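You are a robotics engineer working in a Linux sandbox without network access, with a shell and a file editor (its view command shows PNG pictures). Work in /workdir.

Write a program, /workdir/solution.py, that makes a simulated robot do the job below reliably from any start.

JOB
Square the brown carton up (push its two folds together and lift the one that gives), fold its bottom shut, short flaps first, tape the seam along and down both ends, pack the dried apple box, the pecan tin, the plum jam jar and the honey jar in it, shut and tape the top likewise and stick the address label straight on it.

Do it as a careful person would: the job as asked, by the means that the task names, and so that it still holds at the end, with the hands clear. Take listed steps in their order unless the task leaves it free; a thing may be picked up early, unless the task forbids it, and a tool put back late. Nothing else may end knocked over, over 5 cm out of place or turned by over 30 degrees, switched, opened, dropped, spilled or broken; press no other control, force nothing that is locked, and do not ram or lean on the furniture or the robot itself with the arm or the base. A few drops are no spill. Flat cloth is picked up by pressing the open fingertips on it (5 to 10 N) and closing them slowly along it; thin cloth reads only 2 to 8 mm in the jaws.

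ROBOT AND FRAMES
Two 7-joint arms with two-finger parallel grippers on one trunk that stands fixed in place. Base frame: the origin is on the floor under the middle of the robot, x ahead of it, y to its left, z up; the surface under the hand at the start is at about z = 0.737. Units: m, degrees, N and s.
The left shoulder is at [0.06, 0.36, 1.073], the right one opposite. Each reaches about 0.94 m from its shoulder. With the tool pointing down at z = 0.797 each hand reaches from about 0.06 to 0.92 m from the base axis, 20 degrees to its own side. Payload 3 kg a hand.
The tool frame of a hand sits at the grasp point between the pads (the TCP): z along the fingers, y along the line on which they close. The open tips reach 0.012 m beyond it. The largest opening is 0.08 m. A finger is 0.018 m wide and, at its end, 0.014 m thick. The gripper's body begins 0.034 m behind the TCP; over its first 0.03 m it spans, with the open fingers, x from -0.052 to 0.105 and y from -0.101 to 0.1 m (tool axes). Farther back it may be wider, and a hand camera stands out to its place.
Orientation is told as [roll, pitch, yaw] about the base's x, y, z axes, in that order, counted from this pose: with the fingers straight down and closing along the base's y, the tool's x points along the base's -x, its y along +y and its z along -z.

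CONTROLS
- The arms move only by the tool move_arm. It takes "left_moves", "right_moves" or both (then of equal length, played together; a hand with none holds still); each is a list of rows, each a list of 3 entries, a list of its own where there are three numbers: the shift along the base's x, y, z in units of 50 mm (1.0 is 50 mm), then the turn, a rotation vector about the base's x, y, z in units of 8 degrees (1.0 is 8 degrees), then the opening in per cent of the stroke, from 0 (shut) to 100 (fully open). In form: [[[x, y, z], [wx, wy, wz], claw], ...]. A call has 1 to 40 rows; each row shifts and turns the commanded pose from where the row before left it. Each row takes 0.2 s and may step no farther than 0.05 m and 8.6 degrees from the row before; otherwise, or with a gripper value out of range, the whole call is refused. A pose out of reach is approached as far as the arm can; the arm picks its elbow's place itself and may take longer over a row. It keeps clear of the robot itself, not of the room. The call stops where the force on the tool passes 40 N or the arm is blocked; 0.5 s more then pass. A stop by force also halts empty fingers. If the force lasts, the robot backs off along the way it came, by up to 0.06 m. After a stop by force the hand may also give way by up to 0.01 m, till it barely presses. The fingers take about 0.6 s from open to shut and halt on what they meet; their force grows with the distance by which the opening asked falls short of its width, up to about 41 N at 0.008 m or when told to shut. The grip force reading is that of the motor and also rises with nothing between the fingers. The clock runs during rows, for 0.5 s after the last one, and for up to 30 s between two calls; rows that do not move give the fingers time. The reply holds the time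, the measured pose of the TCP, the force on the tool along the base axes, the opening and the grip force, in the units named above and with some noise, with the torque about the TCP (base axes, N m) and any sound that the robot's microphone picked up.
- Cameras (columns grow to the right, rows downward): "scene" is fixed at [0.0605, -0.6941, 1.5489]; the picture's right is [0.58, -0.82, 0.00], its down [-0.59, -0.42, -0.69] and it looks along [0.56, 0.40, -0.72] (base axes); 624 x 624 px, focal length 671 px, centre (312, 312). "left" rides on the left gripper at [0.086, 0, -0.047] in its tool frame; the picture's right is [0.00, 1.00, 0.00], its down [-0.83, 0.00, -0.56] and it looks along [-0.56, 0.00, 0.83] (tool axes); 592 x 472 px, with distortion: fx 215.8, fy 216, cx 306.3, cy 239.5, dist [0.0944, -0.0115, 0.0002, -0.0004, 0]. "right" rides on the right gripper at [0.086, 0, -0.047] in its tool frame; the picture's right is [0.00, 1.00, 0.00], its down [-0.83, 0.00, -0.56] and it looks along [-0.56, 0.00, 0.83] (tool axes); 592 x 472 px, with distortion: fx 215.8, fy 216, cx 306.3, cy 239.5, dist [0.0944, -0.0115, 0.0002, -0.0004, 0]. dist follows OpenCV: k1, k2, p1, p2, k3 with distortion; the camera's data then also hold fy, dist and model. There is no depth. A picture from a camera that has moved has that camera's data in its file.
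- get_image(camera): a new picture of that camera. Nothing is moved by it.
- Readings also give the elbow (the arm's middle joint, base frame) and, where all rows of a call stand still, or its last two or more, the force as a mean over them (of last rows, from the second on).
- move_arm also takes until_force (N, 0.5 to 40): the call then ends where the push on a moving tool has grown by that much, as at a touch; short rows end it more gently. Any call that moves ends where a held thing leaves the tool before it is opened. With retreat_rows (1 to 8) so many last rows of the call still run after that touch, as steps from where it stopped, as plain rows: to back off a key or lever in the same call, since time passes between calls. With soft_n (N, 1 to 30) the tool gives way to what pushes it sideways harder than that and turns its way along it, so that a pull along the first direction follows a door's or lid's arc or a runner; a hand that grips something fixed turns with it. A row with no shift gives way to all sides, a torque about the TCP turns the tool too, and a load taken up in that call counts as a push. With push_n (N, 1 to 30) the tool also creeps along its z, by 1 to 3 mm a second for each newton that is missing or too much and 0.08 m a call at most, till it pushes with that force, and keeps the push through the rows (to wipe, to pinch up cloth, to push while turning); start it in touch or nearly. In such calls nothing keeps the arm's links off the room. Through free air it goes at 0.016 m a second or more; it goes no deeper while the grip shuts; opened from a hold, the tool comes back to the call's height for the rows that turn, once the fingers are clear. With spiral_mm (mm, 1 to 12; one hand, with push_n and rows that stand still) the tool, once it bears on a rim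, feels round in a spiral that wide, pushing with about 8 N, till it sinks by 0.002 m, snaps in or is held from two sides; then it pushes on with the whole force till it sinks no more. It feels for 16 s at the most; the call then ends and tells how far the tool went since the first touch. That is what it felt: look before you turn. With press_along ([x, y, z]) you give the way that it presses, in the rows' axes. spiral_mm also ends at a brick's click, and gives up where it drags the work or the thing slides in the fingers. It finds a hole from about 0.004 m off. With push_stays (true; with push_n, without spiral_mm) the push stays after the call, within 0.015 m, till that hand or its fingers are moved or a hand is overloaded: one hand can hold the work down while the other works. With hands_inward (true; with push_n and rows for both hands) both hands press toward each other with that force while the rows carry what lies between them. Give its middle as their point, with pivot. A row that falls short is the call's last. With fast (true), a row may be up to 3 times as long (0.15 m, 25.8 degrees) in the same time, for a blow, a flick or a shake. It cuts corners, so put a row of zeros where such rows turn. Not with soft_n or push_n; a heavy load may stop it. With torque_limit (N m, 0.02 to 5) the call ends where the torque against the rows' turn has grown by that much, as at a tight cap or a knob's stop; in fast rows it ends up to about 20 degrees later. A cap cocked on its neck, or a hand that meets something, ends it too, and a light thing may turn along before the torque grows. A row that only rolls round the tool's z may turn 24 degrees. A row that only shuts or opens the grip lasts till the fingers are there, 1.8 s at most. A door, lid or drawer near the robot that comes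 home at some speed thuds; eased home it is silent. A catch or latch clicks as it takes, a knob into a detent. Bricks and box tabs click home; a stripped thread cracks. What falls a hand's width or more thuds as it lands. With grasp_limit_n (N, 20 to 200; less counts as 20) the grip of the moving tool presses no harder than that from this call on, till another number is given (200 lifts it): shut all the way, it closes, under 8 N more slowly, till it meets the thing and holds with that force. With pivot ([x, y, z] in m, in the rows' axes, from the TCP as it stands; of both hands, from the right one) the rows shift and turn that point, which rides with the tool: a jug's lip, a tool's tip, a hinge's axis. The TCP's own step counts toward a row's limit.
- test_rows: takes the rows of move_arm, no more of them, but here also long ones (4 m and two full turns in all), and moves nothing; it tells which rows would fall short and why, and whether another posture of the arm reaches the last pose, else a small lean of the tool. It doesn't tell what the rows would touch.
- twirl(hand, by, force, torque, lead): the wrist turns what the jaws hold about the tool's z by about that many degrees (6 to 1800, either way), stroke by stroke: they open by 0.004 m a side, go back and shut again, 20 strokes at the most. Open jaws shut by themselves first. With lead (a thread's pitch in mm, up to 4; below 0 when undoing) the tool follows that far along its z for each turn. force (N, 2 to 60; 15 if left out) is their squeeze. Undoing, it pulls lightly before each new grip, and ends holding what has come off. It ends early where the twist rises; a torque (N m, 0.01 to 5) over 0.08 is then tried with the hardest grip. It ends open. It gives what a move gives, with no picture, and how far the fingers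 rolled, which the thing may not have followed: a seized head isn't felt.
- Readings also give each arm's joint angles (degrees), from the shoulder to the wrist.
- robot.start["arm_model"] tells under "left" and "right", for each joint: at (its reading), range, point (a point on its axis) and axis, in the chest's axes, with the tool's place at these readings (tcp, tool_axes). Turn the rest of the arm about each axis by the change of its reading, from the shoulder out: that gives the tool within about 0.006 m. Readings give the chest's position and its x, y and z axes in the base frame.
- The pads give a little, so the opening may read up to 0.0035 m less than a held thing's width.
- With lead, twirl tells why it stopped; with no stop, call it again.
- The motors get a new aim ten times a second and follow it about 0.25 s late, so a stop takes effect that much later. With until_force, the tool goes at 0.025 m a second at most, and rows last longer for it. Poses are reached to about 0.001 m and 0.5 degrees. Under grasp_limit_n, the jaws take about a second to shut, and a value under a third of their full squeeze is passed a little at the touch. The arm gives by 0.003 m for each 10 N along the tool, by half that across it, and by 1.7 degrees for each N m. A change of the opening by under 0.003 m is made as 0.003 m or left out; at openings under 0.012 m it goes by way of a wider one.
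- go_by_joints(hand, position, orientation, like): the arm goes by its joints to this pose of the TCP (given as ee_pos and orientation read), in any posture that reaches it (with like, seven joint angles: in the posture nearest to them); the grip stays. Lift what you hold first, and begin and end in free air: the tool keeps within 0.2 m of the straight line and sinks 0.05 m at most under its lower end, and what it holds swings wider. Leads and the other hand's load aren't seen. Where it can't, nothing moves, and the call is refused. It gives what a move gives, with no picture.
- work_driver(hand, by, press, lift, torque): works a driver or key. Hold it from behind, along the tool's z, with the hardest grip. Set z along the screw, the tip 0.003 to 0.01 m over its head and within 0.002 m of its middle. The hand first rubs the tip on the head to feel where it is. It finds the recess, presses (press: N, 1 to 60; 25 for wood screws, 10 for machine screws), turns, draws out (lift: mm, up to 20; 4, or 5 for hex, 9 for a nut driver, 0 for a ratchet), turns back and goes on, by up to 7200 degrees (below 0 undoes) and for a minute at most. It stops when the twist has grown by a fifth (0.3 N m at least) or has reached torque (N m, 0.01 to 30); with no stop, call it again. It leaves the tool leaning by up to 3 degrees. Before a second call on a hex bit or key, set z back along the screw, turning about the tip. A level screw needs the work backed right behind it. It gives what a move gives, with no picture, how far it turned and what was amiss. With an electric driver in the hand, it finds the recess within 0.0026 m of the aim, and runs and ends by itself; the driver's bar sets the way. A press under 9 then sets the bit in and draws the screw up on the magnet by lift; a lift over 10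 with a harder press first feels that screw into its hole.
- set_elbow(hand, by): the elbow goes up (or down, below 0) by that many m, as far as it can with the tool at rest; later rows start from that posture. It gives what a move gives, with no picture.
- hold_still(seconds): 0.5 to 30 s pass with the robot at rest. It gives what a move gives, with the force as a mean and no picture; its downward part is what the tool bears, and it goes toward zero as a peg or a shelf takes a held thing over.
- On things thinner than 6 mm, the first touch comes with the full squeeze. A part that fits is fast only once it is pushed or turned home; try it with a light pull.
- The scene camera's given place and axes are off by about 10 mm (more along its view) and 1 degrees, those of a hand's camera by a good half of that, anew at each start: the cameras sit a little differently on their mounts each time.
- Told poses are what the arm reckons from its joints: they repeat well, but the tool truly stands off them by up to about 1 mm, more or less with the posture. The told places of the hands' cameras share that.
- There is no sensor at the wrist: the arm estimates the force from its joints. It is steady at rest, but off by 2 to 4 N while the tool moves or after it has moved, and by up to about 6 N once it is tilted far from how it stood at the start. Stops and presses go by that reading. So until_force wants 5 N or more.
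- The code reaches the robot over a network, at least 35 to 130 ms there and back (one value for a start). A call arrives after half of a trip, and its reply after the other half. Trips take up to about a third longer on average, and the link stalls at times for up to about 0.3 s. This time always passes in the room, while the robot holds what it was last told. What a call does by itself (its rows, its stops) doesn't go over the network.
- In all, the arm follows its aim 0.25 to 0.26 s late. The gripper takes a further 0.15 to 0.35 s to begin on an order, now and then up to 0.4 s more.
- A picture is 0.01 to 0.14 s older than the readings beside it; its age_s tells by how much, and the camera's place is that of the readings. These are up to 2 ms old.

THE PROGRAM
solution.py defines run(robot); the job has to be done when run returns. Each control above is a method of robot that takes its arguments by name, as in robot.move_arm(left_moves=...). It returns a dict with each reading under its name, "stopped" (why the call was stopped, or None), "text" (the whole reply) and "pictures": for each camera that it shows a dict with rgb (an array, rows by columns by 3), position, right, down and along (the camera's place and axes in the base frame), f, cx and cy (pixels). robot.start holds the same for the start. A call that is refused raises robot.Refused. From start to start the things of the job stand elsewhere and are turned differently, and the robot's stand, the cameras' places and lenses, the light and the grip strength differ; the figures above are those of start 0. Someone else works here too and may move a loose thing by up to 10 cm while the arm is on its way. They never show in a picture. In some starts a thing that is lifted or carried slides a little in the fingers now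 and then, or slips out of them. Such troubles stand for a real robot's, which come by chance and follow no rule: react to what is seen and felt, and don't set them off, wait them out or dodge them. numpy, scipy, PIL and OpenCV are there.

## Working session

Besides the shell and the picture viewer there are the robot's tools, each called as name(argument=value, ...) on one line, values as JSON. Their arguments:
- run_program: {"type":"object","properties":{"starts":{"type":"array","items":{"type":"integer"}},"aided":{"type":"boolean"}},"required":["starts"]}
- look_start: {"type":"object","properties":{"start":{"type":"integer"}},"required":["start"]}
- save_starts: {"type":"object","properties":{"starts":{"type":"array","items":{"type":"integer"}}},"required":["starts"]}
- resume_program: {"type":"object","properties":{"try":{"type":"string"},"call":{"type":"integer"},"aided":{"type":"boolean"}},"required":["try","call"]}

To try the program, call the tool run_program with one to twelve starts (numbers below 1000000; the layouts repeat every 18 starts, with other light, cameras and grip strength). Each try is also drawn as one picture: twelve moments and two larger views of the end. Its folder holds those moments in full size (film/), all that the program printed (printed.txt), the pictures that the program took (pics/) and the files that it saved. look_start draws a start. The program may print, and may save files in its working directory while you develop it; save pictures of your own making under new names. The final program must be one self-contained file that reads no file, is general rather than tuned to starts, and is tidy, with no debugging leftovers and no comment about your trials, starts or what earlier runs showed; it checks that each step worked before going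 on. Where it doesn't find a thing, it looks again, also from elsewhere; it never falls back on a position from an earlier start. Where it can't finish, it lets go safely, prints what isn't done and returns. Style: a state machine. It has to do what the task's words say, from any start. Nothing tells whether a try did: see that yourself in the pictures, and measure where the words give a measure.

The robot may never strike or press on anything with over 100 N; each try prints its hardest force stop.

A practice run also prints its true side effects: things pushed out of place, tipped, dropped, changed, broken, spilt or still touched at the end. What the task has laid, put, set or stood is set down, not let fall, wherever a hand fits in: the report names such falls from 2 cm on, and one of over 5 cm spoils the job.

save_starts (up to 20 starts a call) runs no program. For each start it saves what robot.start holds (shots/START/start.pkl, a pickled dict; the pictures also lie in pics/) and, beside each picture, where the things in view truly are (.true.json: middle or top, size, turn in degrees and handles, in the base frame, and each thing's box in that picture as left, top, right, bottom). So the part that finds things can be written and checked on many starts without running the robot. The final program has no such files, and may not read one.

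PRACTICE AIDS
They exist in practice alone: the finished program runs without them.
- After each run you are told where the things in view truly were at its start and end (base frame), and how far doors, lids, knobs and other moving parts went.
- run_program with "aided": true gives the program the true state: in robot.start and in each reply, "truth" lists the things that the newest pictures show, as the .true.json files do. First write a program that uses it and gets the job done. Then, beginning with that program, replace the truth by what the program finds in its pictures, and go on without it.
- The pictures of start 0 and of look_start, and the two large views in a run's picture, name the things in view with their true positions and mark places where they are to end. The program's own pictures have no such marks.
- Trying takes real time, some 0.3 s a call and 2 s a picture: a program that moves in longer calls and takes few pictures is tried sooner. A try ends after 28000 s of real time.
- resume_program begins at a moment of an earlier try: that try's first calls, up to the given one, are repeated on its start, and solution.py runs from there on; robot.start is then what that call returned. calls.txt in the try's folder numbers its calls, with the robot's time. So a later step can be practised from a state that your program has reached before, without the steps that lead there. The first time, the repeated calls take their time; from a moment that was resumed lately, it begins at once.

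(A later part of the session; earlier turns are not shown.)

```bash
cd /workdir && wc -l src/*.py && cat src/a_base.py src/b_shapes.py src/e_poses.py
```

```text
   88 src/a_base.py
   59 src/b_shapes.py
  266 src/c_vision.py
  139 src/d_things.py
  161 src/e_poses.py
  184 src/f_plan.py
  102 src/g_arms.py
  291 src/h_worker.py
  622 src/i_job.py
  106 src/z_dev.py
 2018 total
"""Erect, pack, tape and label a brown carton with two arms.

The job is a state machine (class Job). Things are found with the two hand cameras
by fitting simple solid models to their outlines; the cameras' mounts are first
calibrated on the flat carton. Units: metres, degrees, newtons.
"""
import contextlib
import itertools

import cv2
import numpy as np
from scipy.optimize import least_squares
from scipy.spatial.transform import Rotation

# --------------------------------------------------------------------------- geometry

X, Y, Z = np.eye(3)
DOWN = np.diag([-1.0, 1.0, -1.0])
HANDS = ("left", "right")
SIDE = {"left": 1, "right": -1}


def vec(*values):
    return np.array(values, float)


def unit(v):
    return np.asarray(v, float) / np.linalg.norm(v)


def norm(v):
    return float(np.linalg.norm(v))


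def cos(degrees):
    return np.cos(np.radians(degrees))


def sin(degrees):
    return np.sin(np.radians(degrees))


def heading(yaw):
    return vec(cos(yaw), sin(yaw), 0)


def bearing(v):
    return float(np.degrees(np.arctan2(v[1], v[0])))


def wrap(degrees, period=360):
    return (degrees + period / 2) % period - period / 2


def rot(axis, degrees):
    x, y, z = unit(axis)
    k = np.array([[0, -z, y], [z, 0, -x], [-y, x, 0]])
    return np.eye(3) + sin(degrees) * k + (1 - cos(degrees)) * k @ k


def rotvec(matrix):
    return Rotation.from_matrix(matrix).as_rotvec(degrees=True)


def matrix(rotation_vector):
    return cv2.Rodrigues(np.radians(rotation_vector))[0]


def tool(z, x):
    """Tool axes with the fingers along z and the camera's side as near x as it can be."""
    z = unit(z)
    x = unit(x - z * (z @ x))
    return np.array([x, np.cross(z, x), z]).T


def leaning(toward, degrees):
    """The direction that leans from straight down toward a level direction."""
    return toward * sin(degrees) - Z * cos(degrees)


class Trouble(Exception):
    """A step could not be done."""


class FellShort(Trouble):
    """A hand did not get where it was sent."""


# --------------------------------------------------------------------------- solid models
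# A solid is a list of convex parts, each an array of two rings of corners.

LENGTH, WIDTH, BOARD, FLAP = 0.24, 0.17, 0.004, 0.0865
LONG_WALL, SHORT_WALL = 0.101, 0.093
LONG_SLOT, SHORT_SLOT = 0.001, 0.004


def slab(corner, a, b, c):
    ring = np.array([corner, corner + a, corner + a + b, corner + b])
    return np.array([ring, ring + c])


def block(length, width, height, x=0.0, y=0.0, z=0.0):
    return slab(vec(x - length / 2, y - width / 2, z), X * length, Y * width, Z * height)


def drum(radius, height, x=0.0, y=0.0, z=0.0):
    turn = np.arange(0, 360, 18)
    ring = np.stack([x + radius * cos(turn), y + radius * sin(turn), z + 0 * turn], 1)
    return np.array([ring, ring + Z * height])


def resting(solid, axes=np.eye(3)):
    """The solid turned by axes and shifted so that it rests on z = 0."""
    solid = [part @ axes.T for part in solid]
    lowest = min(part[..., 2].min() for part in solid)
    return [part - Z * lowest for part in solid]


def placed(solid, pose, height):
    """The solid at pose = (x, y, yaw) on a level at that height."""
    axes = rot(Z, pose[2])
    return [part @ axes.T + vec(pose[0], pose[1], height) for part in solid]


def carton(shear=90, lower=(0, 0, 0, 0), upper=(0, 0, 0, 0)):
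    """The carton with its seam along x. Flap angles go right, far, left, near; 90 is shut."""
    long_side, short_side = X * LENGTH, heading(shear) * WIDTH
    corner = -(long_side + short_side) / 2
    solid = []
    for i, side in enumerate((long_side, short_side, -long_side, -short_side)):
        height, slot = (SHORT_WALL, SHORT_SLOT) if i % 2 else (LONG_WALL, LONG_SLOT)
        along = unit(side)
        out = vec(along[1], -along[0], 0)
        solid.append(slab(corner - Z * height / 2, side, Z * height, out * BOARD))
        for end, angle in ((-Z, lower[i]), (Z, upper[i])):
            face = out * cos(angle) + end * sin(angle)
            hinge = corner + along * slot + end * height / 2 + (out - face) * BOARD / 2
            reach = (end * cos(angle) - out * sin(angle)) * FLAP
            solid.append(slab(hinge, side - 2 * slot * along, reach, face * BOARD))
        corner = corner + side
    return solid


def lying_carton(shear):
    return resting(carton(shear), rot(X, 90))



# --------------------------------------------------------------------------- tool poses
# A pose is (place, axes). These are given in the carton's frame: the origin is on the
# table under its middle and x runs along its seam (to the right while it lies, else ahead).

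TIP, HALF_FINGER, FINGER_OUT = 0.012, 0.009, 0.047
HALF_LENGTH, HALF_WIDTH = LENGTH / 2 + BOARD, WIDTH / 2 + BOARD
TUBE = 0.271
BOTTOM_HINGE, TOP_HINGE = 0.187, 0.103
STOP_AT, SQUARE_SHIFT = -0.212, 0.08
SQUARED_AT = STOP_AT + SQUARE_SHIFT + LENGTH / 2
GUN_GRASP = (vec(-0.088, -0.027, 0.029), tool(-Z, -X))
ROLLER, ROLLER_RADIUS = vec(0.1055, -0.06, 0.029), 0.012


def raised(pose, height):
    return pose[0] + Z * height, pose[1]


def backed(pose, way):
    return pose[0] - pose[1][:, 2] * way, pose[1]


def by_tips(point, axes):
    return point - axes[:, 2] * TIP, axes


def fold_stop(lean, shift, shear=0, rise=0.0):
    """The left fingers as a stop at the fold that stays on the table, or some way up the wall that rises from it."""
    axes = tool(leaning(X, lean), -X)
    point = vec(STOP_AT + shift, 0, 0.002 + 0.016 * sin(lean))
    if rise:
        point = vec(STOP_AT + shift, 0, BOARD) + rot(Y, -shear) @ vec(rise, 0, BOARD)
    return by_tips(point + axes[:, 0] * HALF_FINGER, axes)


def fold_lift(shear, squeeze, lean, shift=0.0):
    """The right fingers against the fold that rises."""
    axes = tool(leaning(X, lean), X)
    fold = vec(STOP_AT + LENGTH + shift, 0, BOARD) + (WIDTH - squeeze) * vec(cos(shear), 0, sin(shear))
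    proud = BOARD * max(sin(shear - lean), sin(lean))
    return fold + axes @ vec(HALF_FINGER + proud, 0, -0.003), axes


def clamp(hand, point, camera, half):
    """The pads against a wall from the side, pointing a little down where both can still touch."""
    inward, lean = -SIDE[hand] * Y, -12 * camera[2]
    axes = tool(inward * cos(lean) + camera * sin(lean), camera)
    return by_tips(point - inward * (half + HALF_FINGER * abs(sin(lean))), axes)


def stand_clamp(hand, turned, lift=0.0, gap=0.0):
    """The lying tube held by its short walls and turned until its near end is up."""
    spin = rot(Y, turned)
    middle = Z * (TUBE / 2 * sin(turned) + HALF_WIDTH * cos(turned) + lift)
    pose = clamp(hand, middle + spin @ vec(-0.01, 0, 0.058), spin @ -X, HALF_LENGTH + gap)
    return Frame((0, 0, 90), 0)(pose)[0]


def flip_clamp(hand, turned, lift=0.0, gap=0.0):
    """The carton held by its long walls and turned end over end."""
    spin = rot(Y, turned)
    middle = Z * (HALF_LENGTH * sin(turned) + 0.094 * abs(cos(turned)) + lift)
    return clamp(hand, middle + spin @ (Z * 0.011), spin @ -Z, HALF_WIDTH + gap)


def short_pair(hand, angle, radius):
    """The inner finger of an open hand on a short flap of the bottom."""
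    out = -SIDE[hand] * X
    axes = tool(leaning(-out, 5), -Y)
    point = out * (0.122 - radius * sin(angle) + 0.007 * np.clip(3 * cos(angle), -1, 1))
    point = point + vec(0, 0.026, BOTTOM_HINGE - 0.002 + radius * cos(angle))
    return by_tips(point + axes[:, 1] * np.sign(axes[:, 1] @ out) * FINGER_OUT, axes)


def flap_pinch(side, hinge, camera):
    return vec(0, side * 0.087, hinge + 0.074), tool(-Z, camera)


def long_push(hand, hinge, angle, radius, lean=55):
    """The fingertips on the outside of the long flap on the hand's own side."""
    out = SIDE[hand] * Y
    axes, face = tool(leaning(-out, lean), Z), out * cos(angle) + Z * sin(angle)
    point = out * (0.087 - radius * sin(angle)) + Z * (hinge + radius * cos(angle))
    return by_tips(point + face * (BOARD / 2 + HALF_FINGER * abs(face @ axes[:, 0])), axes)


def flap_brace(angle, rise=0.0):
    """The left hand round the top's left flap, which is bent out by that angle."""
    bend = rot(X, -angle)
    return vec(0.025, 0.087, TOP_HINGE) + bend @ Z * (0.073 + rise), bend @ tool(leaning(X, 10), -X)


def splay_push(angle, radius, lean=5):
    """The right fingertips on the inside of the top's right flap."""
    axes, face = tool(leaning(Y, lean), -Y), Y * cos(angle) - Z * sin(angle)
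    point = vec(0, radius * sin(angle) - WIDTH / 2, LONG_WALL + radius * cos(angle))
    return by_tips(point + face * HALF_FINGER * abs(face @ axes[:, 0]), axes)


def short_push(end, angle, radius, lean=0):
    """The right fingers on a short flap of the top: first as a ramp on its edge, then with their tips."""
    axes, face = tool(leaning(end * X, lean), -X), end * X * cos(angle) + Z * sin(angle)
    point = vec(end * (0.12 - radius * sin(angle)), -0.026, 0.095 + radius * cos(angle)) + face * BOARD
    out = -end * axes[:, 0]
    if angle <= lean:
        return point + out * HALF_FINGER, axes
    return point + out * 0.008 * np.clip(3 * (face @ out), -1, 1) - axes[:, 2] * 0.011, axes


def short_hold(gap):
    """One right finger on the tip of each short flap."""
    return by_tips(vec(0, -0.025, TOP_HINGE - BOARD + gap), tool(-Z, -Y))


def seam_hold(top, gap):
    """One left finger on each long flap."""
    return vec(-0.05, 0, top + 0.016 + gap), rot(Z, -35) @ tool(leaning(X, 15), -X)


def edge_hold(top, gap):
    """The left fingers on the top, over its left wall."""
    return vec(0, 0.07, top + 0.014 + gap), tool(leaning(-Y, 55), Z)


def gun_pose(x, z, slope, grasp=GUN_GRASP):
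    """The right hand with the roller over the seam at (x, z) and the handle rising at that slope."""
    ahead = vec(cos(slope), 0, -sin(slope))
    gun = np.array([ahead, np.cross(-Y, ahead), -Y]).T
    return vec(x, 0, z) + gun @ (grasp[0] - ROLLER), gun @ grasp[1]


def rolling(x, z, facing, slope, grasp=GUN_GRASP):
    """The roller on the point (x, z) of a face, aimed deep enough to press it with about 7 N."""
    lever = 0.196 * sin(facing + slope - 170)
    off = ROLLER_RADIUS - max(0.0038, 0.002 + 0.208 * lever ** 2)
    return gun_pose(x + off * cos(facing), z + off * sin(facing), slope, grasp)


def box_grasp(height, turn, lean=0, offset=0.006):
    camera = heading(turn)
    return Z * height - camera * offset, tool(leaning(-camera, lean), camera)


def box_slot(end, along, height, lean=0):
    """The right hand across the open carton, with its camera to the left."""
    return vec(end * along, -0.027, height), rot(Y, lean) @ tool(-Z, Y)


def jar_slot(side, lean, height):
    return vec(0, side * (0.028 + 0.0008 * lean), height), tool(leaning(side * Y, lean), -side * Y)


def label_pinch(along, height, camera):
    """In the label's frame: the fingers over and under its free end."""
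    return vec(along - 0.054, 0, FEEDER_HEIGHT + height), tool(leaning(X, 57), camera)


def label_lay(along, height, lean, camera):
    return vec(along, 0.043, TOP_HINGE + BOARD / 2 + height), tool(leaning(X, lean), camera)
```

```bash
cd /workdir && cat src/i_job.py | head -520
```

```text
# --------------------------------------------------------------------------- the job

class Job(Worker):
    """A state machine: each state does one step, checks it and names the state that follows."""

    STEPS = {
        "survey": "find the things",
        "lay_out": "make room for the carton",
        "square": "square the carton up",
        "stand": "stand it bottom up",
        "fold_bottom_short": "fold the bottom's short flaps",
        "turn": "turn it for taping",
        "fold_bottom_long": "fold the bottom's long flaps",
        "tape_bottom": "tape the bottom",
        "flip": "turn it upright",
        "splay": "open it for packing",
        "pack": "pack the goods",
        "fold_top_short": "fold the top's short flaps",
        "fold_top_long": "fold the top's long flaps",
        "tape_top": "tape the top",
        "label": "lay the label on",
        "press_label": "press the label down",
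    }

    def __init__(self, robot):
        super().__init__(robot)
        self.squaring, self.closing = squaring_sweep(), closing_sweep()
        self.spot = self.squared = self.gun_place = None
        self.shear = 2
        self.packed = []
        self.visits = dict.fromkeys(self.STEPS, 0)

    def run(self, state="survey"):
        while state != "done":
            self.visits[state] += 1
            try:
                if self.visits[state] > (14 if state in ("lay_out", "pack") else 4):
                    return self.give_up(state)
                state = getattr(self, state)()
            except Trouble as trouble:
                print(f"Trying to {self.STEPS[state]}: {trouble}")
                self.recover()
        self.park(*HANDS)
        print("The carton is packed, taped and labelled.")

    def recover(self):
        """Back both hands off, put down what they still hold and take them out of the way."""
        for action, hand in itertools.product((self.back_off, self.clear_away), HANDS):
            try:
                action(hand)
            except Trouble as trouble:
                print(f"Backing off: {trouble}")

    def back_off(self, hand):
        place, axes = self.arms.pose(hand)
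        if hand not in self.held and self.arms.claw[hand] == 0:
            self.arms.grip(hand, 40, grasp_limit_n=200)
        if place[2] < self.room.table + 0.25:
            self.arms.move({hand: [(place - 0.03 * axes[:, 2] + 0.01 * Z, axes)]}, 0.015)

    def clear_away(self, hand):
        if hand in self.held:
            self.arms.grip(hand, 0)
            if self.arms.opening(hand) > 0.015:
                self.put(hand, self.held[hand][1].pose)
            else:
                self.release(hand)
        self.park(hand)

    def give_up(self, state):
        self.recover()
        left = list(self.STEPS)[list(self.STEPS).index(state):]
        print("Not done: " + "; ".join(self.STEPS[step] for step in left))

    # ---- getting ready

    def survey(self):
        """Find the flat carton, calibrate the cameras on it, feel the table's height and map the things."""
        views = self.overview()
        probes = [(np.vstack([frame(0.37, 0.235, 0.01, 3), frame(0.2, 0.1, 0.01, 2)]), "card", 0.5),
                  (frame(0.45, 0.315, 0, 3), "not card", 0.5)]
        poses = grid(span(0.62, 0.26, 0.02), span(-0.25, 0.4, 0.02), span(-90, 48, 6))
        flat = lying_carton(2)
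        pose, _ = fit(views, lambda x: placed(flat, x, USUAL_TABLE), search(views, probes, poses, USUAL_TABLE)[0],
                      (0.02, 0.02, 5), "card", reaches=(14, 8))
        middle = vec(min(pose[0], 0.62), pose[1], USUAL_TABLE)
        self.park("left")
        for angles in ((75, 25), (0, 38), (-75, 25)):
            views += self.look(middle, 0.43, right=angles)
        self.park("right")
        for aside, angles in ((0.05, (-100, 30)), (0.03, (-50, 40)), (0.15, (10, 25))):
            views += self.look(middle + Y * aside, 0.46, left=angles)
        self.map_room(views, pose, 0.01)
        self.feel_table()
        self.map_room(views, self.carton.pose, 0.0001)
        return "lay_out"

    def map_room(self, views, pose, table_slack):
        flat, left, right = lying_carton(2), *self.arms.cameras.values()

        def model(x):
            left.mount, right.mount = x[4:10], x[10:]
            return placed(flat, x, x[3])

        slack = [0.02, 0.02, 5, table_slack] + [0.005, 0.005, 0.01, 0.7, 0.7, 0.7] * 2
        best, edges = fit(views, model, [*pose, self.room.table, *np.zeros(12)], slack, "card", reaches=(12, 6, 3, 3))
        model(best)
        if edges < 0.5:
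            raise Trouble("the flat carton is not in view")
        self.room = Room(best[3], table_outline(views, best[3], best))
        self.note_carton(flat, best)
        self.locate(LEAFLET, views[2:6])
        self.locate(GUN, views[1:5])
        for name in (LABEL, *GOODS):
            self.locate(name, [views[0], views[5], views[7]])

    def feel_table(self):
        room = self.room
        places = room.places(0.02, 0.05) + Z * (room.table + TIP)
        places = places[np.argsort(np.linalg.norm(places - self.carton.origin, axis=1))]
        pose = next(((place, DOWN) for place in places if self.fits("right", (place, DOWN), 0, None) > 0.02), None)
        if pose is None:
            raise Trouble("there is no free place on the table")
        self.park("left")
        self.travel({"right": raised(pose, 0.03)}, claw=0)
        self.arms.move({"right": [raised(pose, 0.01)]}, 0.01)
        if not self.arms.move({"right": [raised(pose, -0.015)]}, 0.0015, until_force=8):
            raise Trouble("the table is not where it seemed to be")
        self.arms.press("right", 10)
        room.table = self.arms.pose("right")[0][2] - TIP
        self.lift("right", 0.08)

    def best_spot(self, sweep, spots, cost):
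        spare, in_way = self.room.margins(sweep, spots)
        return spots[np.argmax(20 * np.minimum(spare, 0.022) - 0.03 * in_way - cost)]

    def cut_off(self, name):
        """Whether the carton on the work spot would keep both hands from a thing that one can take now."""
        carton, found = self.carton, self.room.things[name]
        self.note_carton(upright(-52, 0, 0, 0), self.spot)
        later = any(self.grasps(name, found, hand) for hand in HANDS)
        self.room.things[CARTON] = carton
        return not later and any(self.grasps(name, found, hand) for hand in HANDS)

    def make_room(self, *uses):
        """Move the goods out of the room that sweeps need at their spots, and from where they would be cut off."""
        room = self.room
        uses += (hand_points(GUN_GRASP), [room.things[GUN].pose]),
        self.reserved = np.vstack([placed([points], spot, room.table)[0] for points, spots in uses for spot in spots])
        for _ in range(6):
            middle = np.mean([room.things[name].origin for name in (LABEL, *GOODS) if name in room.things], 0)
            views = self.look(middle, 0.42, left=(-30, 12))
            gaps = {name: distance(self.reserved, self.locate(name, views).blocks[0]).min() for name in GOODS}
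            if not any([self.shift_good(name) for name in reversed(GOODS) if gaps[name] < 0.006 or self.cut_off(name)]):
                break
        if min(gaps.values()) < 0:
            raise Trouble("the goods cannot be moved out of the way")

    def lay_out(self):
        """Choose where to work, clear that room and slide the flat carton there."""
        self.see_carton(lambda: lying_carton(2), [()], ())
        here = self.carton.pose
        spots = grid(span(0.58, 0.16, 0.01), span(-0.22, 0.26, 0.01), range(-20, 36, 5))
        self.spot = self.best_spot(self.closing, spots, 0.002 * np.abs(spots[:, 2] - 5))
        spots = grid(span(here[0], 0.14, 0.02), span(here[1], 0.16, 0.02), span(here[2], 35, 5))
        good_enough = self.room.margins(self.squaring, here[None])[0][0] > 0.012 - 0.003 * self.visits["lay_out"]
        there = here if good_enough else self.best_spot(
            self.squaring, spots, np.linalg.norm((spots - here) * (1, 1, 0.004), axis=1))
        self.squared = Frame(there, 0).moved(SQUARED_AT).pose
        self.make_room((solid_points(lying_carton(2)), np.linspace(here, there, 5)[1:]), (self.squaring.points, [there]),
                       (solid_points([block(0.25, 0.18, 0)]), np.linspace(self.squared, self.spot, 9)),
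                       (self.closing.points, [self.spot]))
        if norm(there - here) == 0:
            return "square"
        self.park("left")
        self.slide("right", self.carton, (vec(-0.015, 0, 0.027), tool(-Z, -Y)), there, 12, 100)
        self.note_carton(lying_carton(2), there)
        return "lay_out"

    # ---- squaring

    def see_tube(self, shear, views=None):
        self.shear, = self.see_carton(lying_carton, [(s,) for s in (shear, 2, 20, 45, 70, 90)], [6], views)

    def square(self):
        """Open the flat tube, then bend it past square, so that it springs back to square."""
        self.see_tube(self.shear)
        if abs(self.shear - 90) < 1.5 + self.visits["square"]:
            return "stand"
        flat = self.carton.moved(WIDTH / 2 * (1 - cos(self.shear)))
        if self.shear < 70:
            shift = np.clip(flat.local(self.squared)[0] - SQUARED_AT + SQUARE_SHIFT, 0.01, SQUARE_SHIFT)
            self.open_tube(flat, shift)
        else:
            shift = 0.007
            self.travel({"right": raised(flat(fold_lift(self.shear - 3, 0, 35, shift))[0], 0.03)}, claw=50)
            self.arms.move({"right": flat(fold_lift(self.shear, 0, 35, shift))}, 0.01)
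            self.arms.press("right", 20)
        self.park("left")
        self.shear_tube(flat, shift, 135, 15)
        self.arms.wait(4 * self.visits["square"])
        self.arms.move({"right": flat(*(fold_lift(shear, -0.003, 35, shift) for shear in range(125, 74, -10)))}, 0.012)
        self.lift("right", 0.05)
        self.shear = 90
        self.note_carton(lying_carton(90), flat.moved(SQUARED_AT + shift - SQUARE_SHIFT).pose)
        return "square"

    def shear_tube(self, flat, shift, shear, force):
        """Lead the upper right fold on its arc while pressing the tube on the table, so that it cannot slide."""
        way = flat(*(fold_lift(angle, 0.001, 35, shift) for angle in np.linspace(self.shear, shear, 6)))
        self.arms.aim["right"] = way[0]
        self.arms.move({"right": way[1:]}, 0.01, touching=True, push_n=force, push_stays=True, press_along=[0, 0, -1])
        self.shear = shear

    def open_tube(self, flat, shift):
        """Push the two folds together and lift the one that gives, until the tube is square."""
        def fold(*stages, step):
            self.arms.move({"right": flat(*(fold_lift(*stage) for stage in stages))}, step)

        first = fold_lift(2, -0.015, 15)
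        if self.shear > 6:
            first = fold_lift(self.shear, 0, np.clip(self.shear - 10, 15, 35), 0.02)
        goals = dict(zip(HANDS, flat(fold_stop(3, 0), first)))
        self.travel({hand: raised(goal, 0.06) for hand, goal in goals.items()}, claw=50)
        self.arms.move({hand: [goal] for hand, goal in goals.items()}, 0.02)
        if self.shear <= 6:
            fold((2, 0.011, 15), step=0.003)
            fold((6, 0.013, 15), (10, 0.015, 15), step=0.005)
        elif self.shear < 30:
            fold((self.shear, 0.007, 15), step=0.005)
        if self.shear < 20:
            fold((20, 0.005, 15), (30, 0.002, 20), step=0.01)
        for shear, lean, share, rise in ((40, 5, 0.375, 0), (50, 10, 0.75, 0), (60, 16, 1, 0),
                                         (70, 24, 1, 0.018), (83, 25, 1, 0.02)):
            shear = max(shear, self.shear)
            poses = flat(fold_stop(lean, share * shift, shear, rise), fold_lift(shear, 0.001, 35, share * shift))
            self.arms.move({hand: [pose] for hand, pose in zip(HANDS, poses)}, 0.01)
        self.shear = 83
        if self.arms.press("right", 18) > 0.02:
            raise Trouble("the fold did not come up")
        self.arms.move({"left": flat(fold_stop(25, shift - 0.03, 85, 0.02), fold_stop(25, shift - 0.06, 85, 0.1))}, 0.01)
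        self.note_carton(lying_carton(90), flat.moved(SQUARED_AT + shift - SQUARE_SHIFT).pose)

    def turn_in_clamp(self, clamp_pose, angle, lift, claw):
        """Clamp the carton between both hands, lift it, turn it about their line and set it down."""
        squeeze = {"push_n": 10, "hands_inward": True, "touching": True}
        self.approach(claw=claw, **{hand: raised(clamp_pose(hand, 0, 0, 0.035), 0.06) for hand in HANDS})
        self.both(clamp_pose, [(0, 0.04, 0.012), (0, 0, 0.012)], step=0.02)
        self.both(clamp_pose, [(0,)], step=0.004)
        self.both(clamp_pose, [(0,)] * 8, **squeeze)
        turns = np.linspace(0, angle, angle // 8 + 2)
        self.both(clamp_pose, [(0, 0.006)] + [(turned, lift) for turned in turns] + [(angle, 0.008)], step=0.025, **squeeze)
        self.both(clamp_pose, [(angle, 0.001)], step=0.003, **squeeze)
        self.both(clamp_pose, [(angle, 0.001, 0.02)], step=0.01)
        self.both(clamp_pose, [(angle, 0.05, 0.02), (angle, 0.07, 0.04)])

    def stand(self):
        self.turn_in_clamp(stand_clamp, 90, 0.014, 35)
        self.note_carton(bottom_up(0, 0, 0), self.carton.pose)
        return "fold_bottom_short"

    # ---- the bottom

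    def fold_bottom_short(self):
        """Fold both short flaps well past level and hold them, so that they stay down."""
        self.see_carton(bottom_up, [(0, 0, 0, 90), (0, 0, 70, 90)], (2, 2, 2, 3))
        self.approach(claw=100, **{hand: short_pair(hand, -10, 0.12) for hand in HANDS})
        self.both(short_pair, [(-12, 0.06)], step=0.02)
        self.both(short_pair, [(angle, 0.05) for angle in range(10, 116, 15)], step=0.015)
        self.both(short_pair, [(130, 0.045), (145, 0.042)], step=0.01)
        self.arms.wait(15)
        self.both(short_pair, [(125, 0.045), (100, 0.05), (70, 0.05), (10, 0.125)], step=0.02)
        return "turn"

    def turn(self):
        """Take a long flap and swing the carton to the work spot, with its seam pointing ahead."""
        self.see_carton(bottom_up, [(0, 0, 87, 90)], (2, 2, 2, 3))
        if norm((self.carton.pose - self.spot) * (1, 1, 0.002)) < 0.004 * self.visits["turn"]:
            return "fold_bottom_long"
        frames = [Frame(pose, self.room.table) for pose in np.linspace(self.carton.pose, self.spot, 20)]
        pinch = max((flap_pinch(-1, BOTTOM_HINGE, camera) for camera in (X, -X)),
                    key=lambda pose: min(ease("right", *f(pose)[0]) for f in frames))
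        self.park("left")
        self.approach(right=raised(pinch, 0.05), claw=40)
        self.go(right=[pinch], step=0.02)
        self.arms.grip("right", 0, grasp_limit_n=200)
        self.arms.move({"right": [f(pinch)[0] for f in frames]}, 0.02)
        self.arms.grip("right", 40)
        self.lift("right", 0.06)
        self.note_carton(bottom_up(0, 0, 87), self.spot)
        return "turn"

    def push_long_flaps(self, hinge, stages):
        self.both(long_push, [(hinge, *stage) for stage in stages], step=0.015)

    def fold_bottom_long(self):
        self.approach(claw=100, **{hand: long_push(hand, BOTTOM_HINGE, -25, 0.12) for hand in HANDS})
        for angle in (-10, 10, 20, 30, 40):
            self.push_long_flaps(BOTTOM_HINGE, [(angle, 0.07)])
        self.push_long_flaps(BOTTOM_HINGE, [(50, 0.055), (65, 0.04), (80, 0.04), (90, 0.04)])
        self.set_long_flaps(BOTTOM_HINGE, 0.04)
        return "tape_bottom"

    def set_long_flaps(self, hinge, radius):
        """Hold the long flaps shut for a while, so that they spring back less."""
        self.push_long_flaps(hinge, [(94, radius)])
        self.arms.wait(10)
        self.push_long_flaps(hinge, [(80, radius), (60, radius), (40, radius), (0, 0.08), (-25, 0.12)])

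    def tape_bottom(self):
        self.tape(BOTTOM_HINGE + BOARD / 2, lambda right, left: bottom_up(right, left, 88))
        return "flip"

    # ---- taping

    def tape(self, top, model):
        if min(self.see_carton(model, [(53, 53), (90, 90)], (6, 6))) < 35:
            raise Trouble("the long flaps have sprung open")
        self.locate(GUN, self.look(self.room.things.get(GUN, self.carton).origin, 0.4, right=(0, 15)))
        if self.gun_place is None:
            self.gun_place = self.room.things[GUN].pose
        self.take(GUN, "right", lambda found: GUN_GRASP, claw=60)
        self.approach(right=gun_pose(0.16, top + 0.1, 100))
        grasp = self.see_held_gun()
        try:
            self.lay_tape(top, grasp)
        finally:
            self.withdraw_gun(top)
        self.note_carton(model(90, 90), self.carton.pose)
        self.park("left")
        self.put("right", self.gun_place)
        if not self.tape_is_on(top):
            raise Trouble("the tape is not on all the way")

    def see_held_gun(self):
        """The grasp as the left camera shows it: the gun may have slid or pivoted between the pads."""
        place, axes = self.arms.pose("right")
        _, found, _ = self.held["right"]

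        def grasp(x):
            return GUN_GRASP[0] + vec(x[0], 0, x[1]), rot(Y, x[2]) @ GUN_GRASP[1]

        views = self.look(place - 0.13 * axes[:, 0], 0.3, left=(self.carton.yaw - 90, 70))
        best, edges = fit(views, lambda x: [in_tool(part, grasp(x)) @ axes.T + place for part in found.shape.solid],
                          np.zeros(3), (0.01, 0.005, 5), "orange red", "not orange red", (20, 10, 5, 3))
        log('   held gun', best * (1000, 1000, 1), '%.2f' % edges, 'true', held_truth(place, axes))  #DEV
        self.held["right"] = GUN, found, grasp(best)
        if edges < 0.25 or norm(best / (0.02, 0.01, 6)) > 1:
            raise Trouble("the tape gun has slid in the fingers")
        return self.held["right"][2]

    def lay_tape(self, top, grasp):
        """Up the far end, along the seam and down the near end, then tilt the gun to cut."""
        arms, carton, end = self.arms, self.carton, HALF_LENGTH

        def roll(stages, step):
            self.go(right=[rolling(x, top + z, facing, slope, grasp) for x, z, facing, slope in stages],
                    step=step, touching=True)
            log('      roller', self.roller() * 1000 - Z * top * 1000, rotvec(arms.pose("right")[1] @ arms.aim["right"][1].T) * 10)  #DEV
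            if arms.opening("right") > 0.026:
                raise Trouble("the tape gun has caught on the carton")

        def hold(pose_of, force):
            self.approach(left=pose_of(top, 0.07), claw=100)
            self.go(left=[pose_of(top, 0)], step=0.01)
            arms.press("left", force)

        def meet_wall(z, facing, slope):
            """Close in on an end until the wrist gives; returns where its wall is."""
            free = arms.pose("right")[1]
            for x in cos(facing) * (end + np.arange(0.009, -0.012, -0.0025)):
                roll([(x, z, facing, slope)], 0.004)
                if abs(rotvec(arms.pose("right")[1] @ free.T) @ carton.axes[:, 1]) > 0.55:
                    return self.roller()[0] - cos(facing) * (ROLLER_RADIUS + 0.0012)
            raise Trouble("the roller did not meet the carton's end")

        hold(seam_hold, 25)
        self.go(right=[gun_pose(0.155, top + z, 105, grasp) for z in (0.02, -0.046)], step=0.02)
        roll([(end + 0.018, -0.046, 0, 105)], 0.004)
        far = meet_wall(-0.046, 0, 105)
        roll([(far, 0, 0, 105)], 0.01)
        roll([(far, 0, 20, 90), (far, 0.001, 50, 78), (far, 0.003, 70, 75), (far - 0.005, 0.005, 90, 75)], 0.012)
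        if not self.go(right=[gun_pose(far - 0.005, top, 75, grasp)], step=0.001, until_force=7):
            raise Trouble("the roller did not meet the flaps")
        higher = self.roller()[2] + 0.001 - ROLLER_RADIUS - top
        log('   far %.1f higher %.1f' % (far * 1000, higher * 1000))  #DEV
        grasp[0][0] -= 0.7 * higher
        roll([(0.11, 0, 90, 75), (0.08, 0, 90, 85), (0.05, 0, 90, 95), (0.02, 0, 90, 100)], 0.008)
        self.go(left=[seam_hold(top, 0.035)], step=0.02)
        self.go(left=[(vec(-0.05, 0.15, top + 0.07), seam_hold(top, 0)[1])])
        hold(edge_hold, 20)
        roll([(x, 0, 90, slope) for x, slope in np.linspace((0.02, 100), (-0.1, 40), 11)], 0.025)
        roll([(-end + 0.005, 0, 90, 40), (-end - 0.004, 0.005, 120, 40), (-end - 0.01, 0.002, 150, 38),
              (-end - 0.013, -0.012, 180, 35)], 0.008)
        near = meet_wall(-0.012, 180, 35)
        log('   near %.1f' % (near * 1000))  #DEV
        roll([(near, -0.043, 180, 33)], 0.008)
        arms.heard = ""
        for slope in range(39, 58, 3):
            roll([(near, -0.043, 180, slope)], 0.02)
            if "snap" in arms.heard:
                break

    def roller(self):
        """Where the held gun's roller is, in the carton's frame."""
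        place, axes = self.arms.pose("right")
        return self.carton.local(place + axes @ in_tool(ROLLER, self.held["right"][2]))

    def withdraw_gun(self, top):
        """Take the gun off the carton, and only then the hand that holds the carton down."""
        (x, _, z), grasp = self.roller(), self.held["right"][2]
        clear = np.sign(x) * 0.155 if z < top + 0.005 else x
        place, axes = self.arms.pose("right")
        self.arms.move({"right": [(place + self.carton.axes @ vec(np.clip(clear - x, -0.012, 0.02), 0, 0.004), axes)]}, 0.015)
        slopes = (55, 80) if x < 0 else (100, 100)
        self.go(right=[gun_pose(clear, max(z, top + rise), slope, grasp) for rise, slope in zip((0.02, 0.07), slopes)],
                step=0.015)
        self.lift("left", 0.08)

    def tape_is_on(self, top):
        """Whether tape stands out from the card on both flaps all along the seam, and down both ends."""
        carton, ends = self.carton, (-HALF_LENGTH, HALF_LENGTH)
        views = [self.look(carton.at(x, 0, top), 0.22, right=(carton.yaw + yaw, 35))[0] for x, yaw in zip(ends, (0, 170))]

        def contrast(view, points):
            beside = points + np.sign(points) * Y * 0.045
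            hue = hues(cv2.blur(view.rgb, (3, 3)))
            on, off = (view.project(carton.origin + p @ carton.axes.T) for p in (points, beside))
            return np.hypot(*(view.lookup(hue[..., k], on) - view.lookup(hue[..., k], off) for k in (0, 1)))

        seam = np.maximum(*(contrast(view, grid(span(0, 0.1, 0.02), (-0.011, 0.011), [top])) for view in views))
        tabs = [contrast(view, grid([x], (-0.008, 0.008), top - vec(0.022, 0.028, 0.034))) for view, x in zip(views, ends)]
        log('   tape', np.sort(seam)[:4] * 100, [np.sort(t)[[0, 3]] * 100 for t in tabs])  #DEV
        return min(np.percentile(part, 15) for part in (seam, *tabs)) > 0.13

    def flip(self):
        self.make_room((self.closing.points, [self.carton.pose]))
        self.see_carton(lambda: bottom_up(90, 90, 90), [()], ())
        self.turn_in_clamp(flip_clamp, 180, 0.05, 60)
        self.note_carton(upright(*OPEN), self.carton.pose)
        self.reserved = np.zeros((0, 3))
        return "splay"

    # ---- packing

    def see_open_carton(self, views=None):
        return self.see_carton(upright, [(-52, 0, 0, 0), OPEN], (8, 4, 3, 3), views)

    def splay(self):
        """Bend the right flap out of the hand's way while the left hand steadies the carton."""
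        self.see_carton(upright, [OPEN, (-52, 0, 0, 0)], (4, 4, 3, 3))
        self.approach(left=flap_brace(0, 0.05), claw=40)
        self.go(left=[flap_brace(0)], step=0.02)
        self.arms.grip("left", 0, grasp_limit_n=200)
        self.go(left=[flap_brace(4)])
        self.approach(right=splay_push(7, 0.125, 12), claw=100)
        self.go(right=[splay_push(14, 0.06, 12), splay_push(0, 0.06, 12), splay_push(-15, 0.06, 12)], step=0.02)
        self.go(right=[splay_push(angle, 0.06) for angle in (-30, -45, -60, -75, -85)], step=0.02)
        self.arms.wait(6)
        self.go(right=[splay_push(angle, 0.06) for angle in (-60, -40, -25)] + [splay_push(-25, 0.14)], step=0.02)
        self.go(left=[flap_brace(0)])
        self.arms.grip("left", 40)
        self.go(left=[flap_brace(0, 0.06)])
        self.note_carton(upright(-52, 0, 0, 0), self.carton.pose)
        return "pack" if self.see_open_carton()[0] < -35 else "splay"

    def pack(self):
        name = GOODS[len(self.packed)]

        def choose(found):
            for grasp in self.grasps(name, found, "right", packing=True):
                return grasp
            raise Trouble(f"the right hand cannot take the {name} where it is")

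        self.locate(name, self.look(self.room.things.get(name, self.carton).origin, 0.4, left=(-30, 12)))
        if not self.grasps(name, self.room.things[name], "right", packing=True):
            if not self.shift_good(name, for_packing=True):
                raise Trouble(f"no hand can take the {name}")
            return "pack"
        self.see_open_carton()
        self.park("left")
        grasp = self.take(name, "right", choose)
        if name in JAR_LEAN:
            self.pack_jar(1 if name == JAM else -1, JAR_LEAN[name], grasp[0][2])
        else:
            self.pack_box(-1 if name == APPLES else 1, grasp[0][2])
        self.look(self.carton.origin, 0.3, right=(self.carton.yaw - 90, 5))
        self.packed.append(name)
        return "pack" if len(self.packed) < len(GOODS) else "fold_top_short"

    def pack_box(self, end, height):
        """Set the box down as near its end of the carton as the hand gets, then push it the rest."""
        along, lean, push_lean = (0.019, 0, 8) if end > 0 else (0.026, 12, 0)
        floor = height + 0.01
        self.approach(right=box_slot(end, along - 0.016, 0.245, lean))
        self.go(right=[box_slot(end, along - 0.016, floor + 0.05, lean)], step=0.03)
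        self.go(right=[box_slot(end, along + x, floor + z, lean) for x, z in ((-0.016, 0.015), (0, 0.008), (0, 0))],
                step=0.015)
        self.release("right", 85)
        behind = by_tips(*box_slot(end, along + TIP * sin(lean) - 0.045, 0.024, push_lean))
        self.go(right=[box_slot(end, along - 0.008, floor + 0.035, lean)], step=0.015)
        self.go(right=[raised(behind, 0.028)], claw=0)
        self.arms.grip("right", 0)
        self.go(right=[behind, box_slot(end, 0.008, 0.036, push_lean / 3)], step=0.008)
        for claw in (50, 100):
            self.arms.grip("right", claw)
        self.go(right=[box_slot(end, 0.013, 0.036)])
        self.go(right=[box_slot(end, 0, 0.045), box_slot(end, 0, 0.23)], claw=90)

    def pack_jar(self, side, lean, height):
        self.approach(right=jar_slot(side, lean, 0.265))
        self.go(right=[jar_slot(side, lean, height + 0.065)], step=0.03)
        self.go(right=[jar_slot(side, lean, height + 0.015)], step=0.015)
        self.go(right=[jar_slot(side, lean, height + 0.005)], step=0.005)
        self.release("right", 85)
        self.go(right=[jar_slot(side, lean, 0.24)])

    # ---- the top
```

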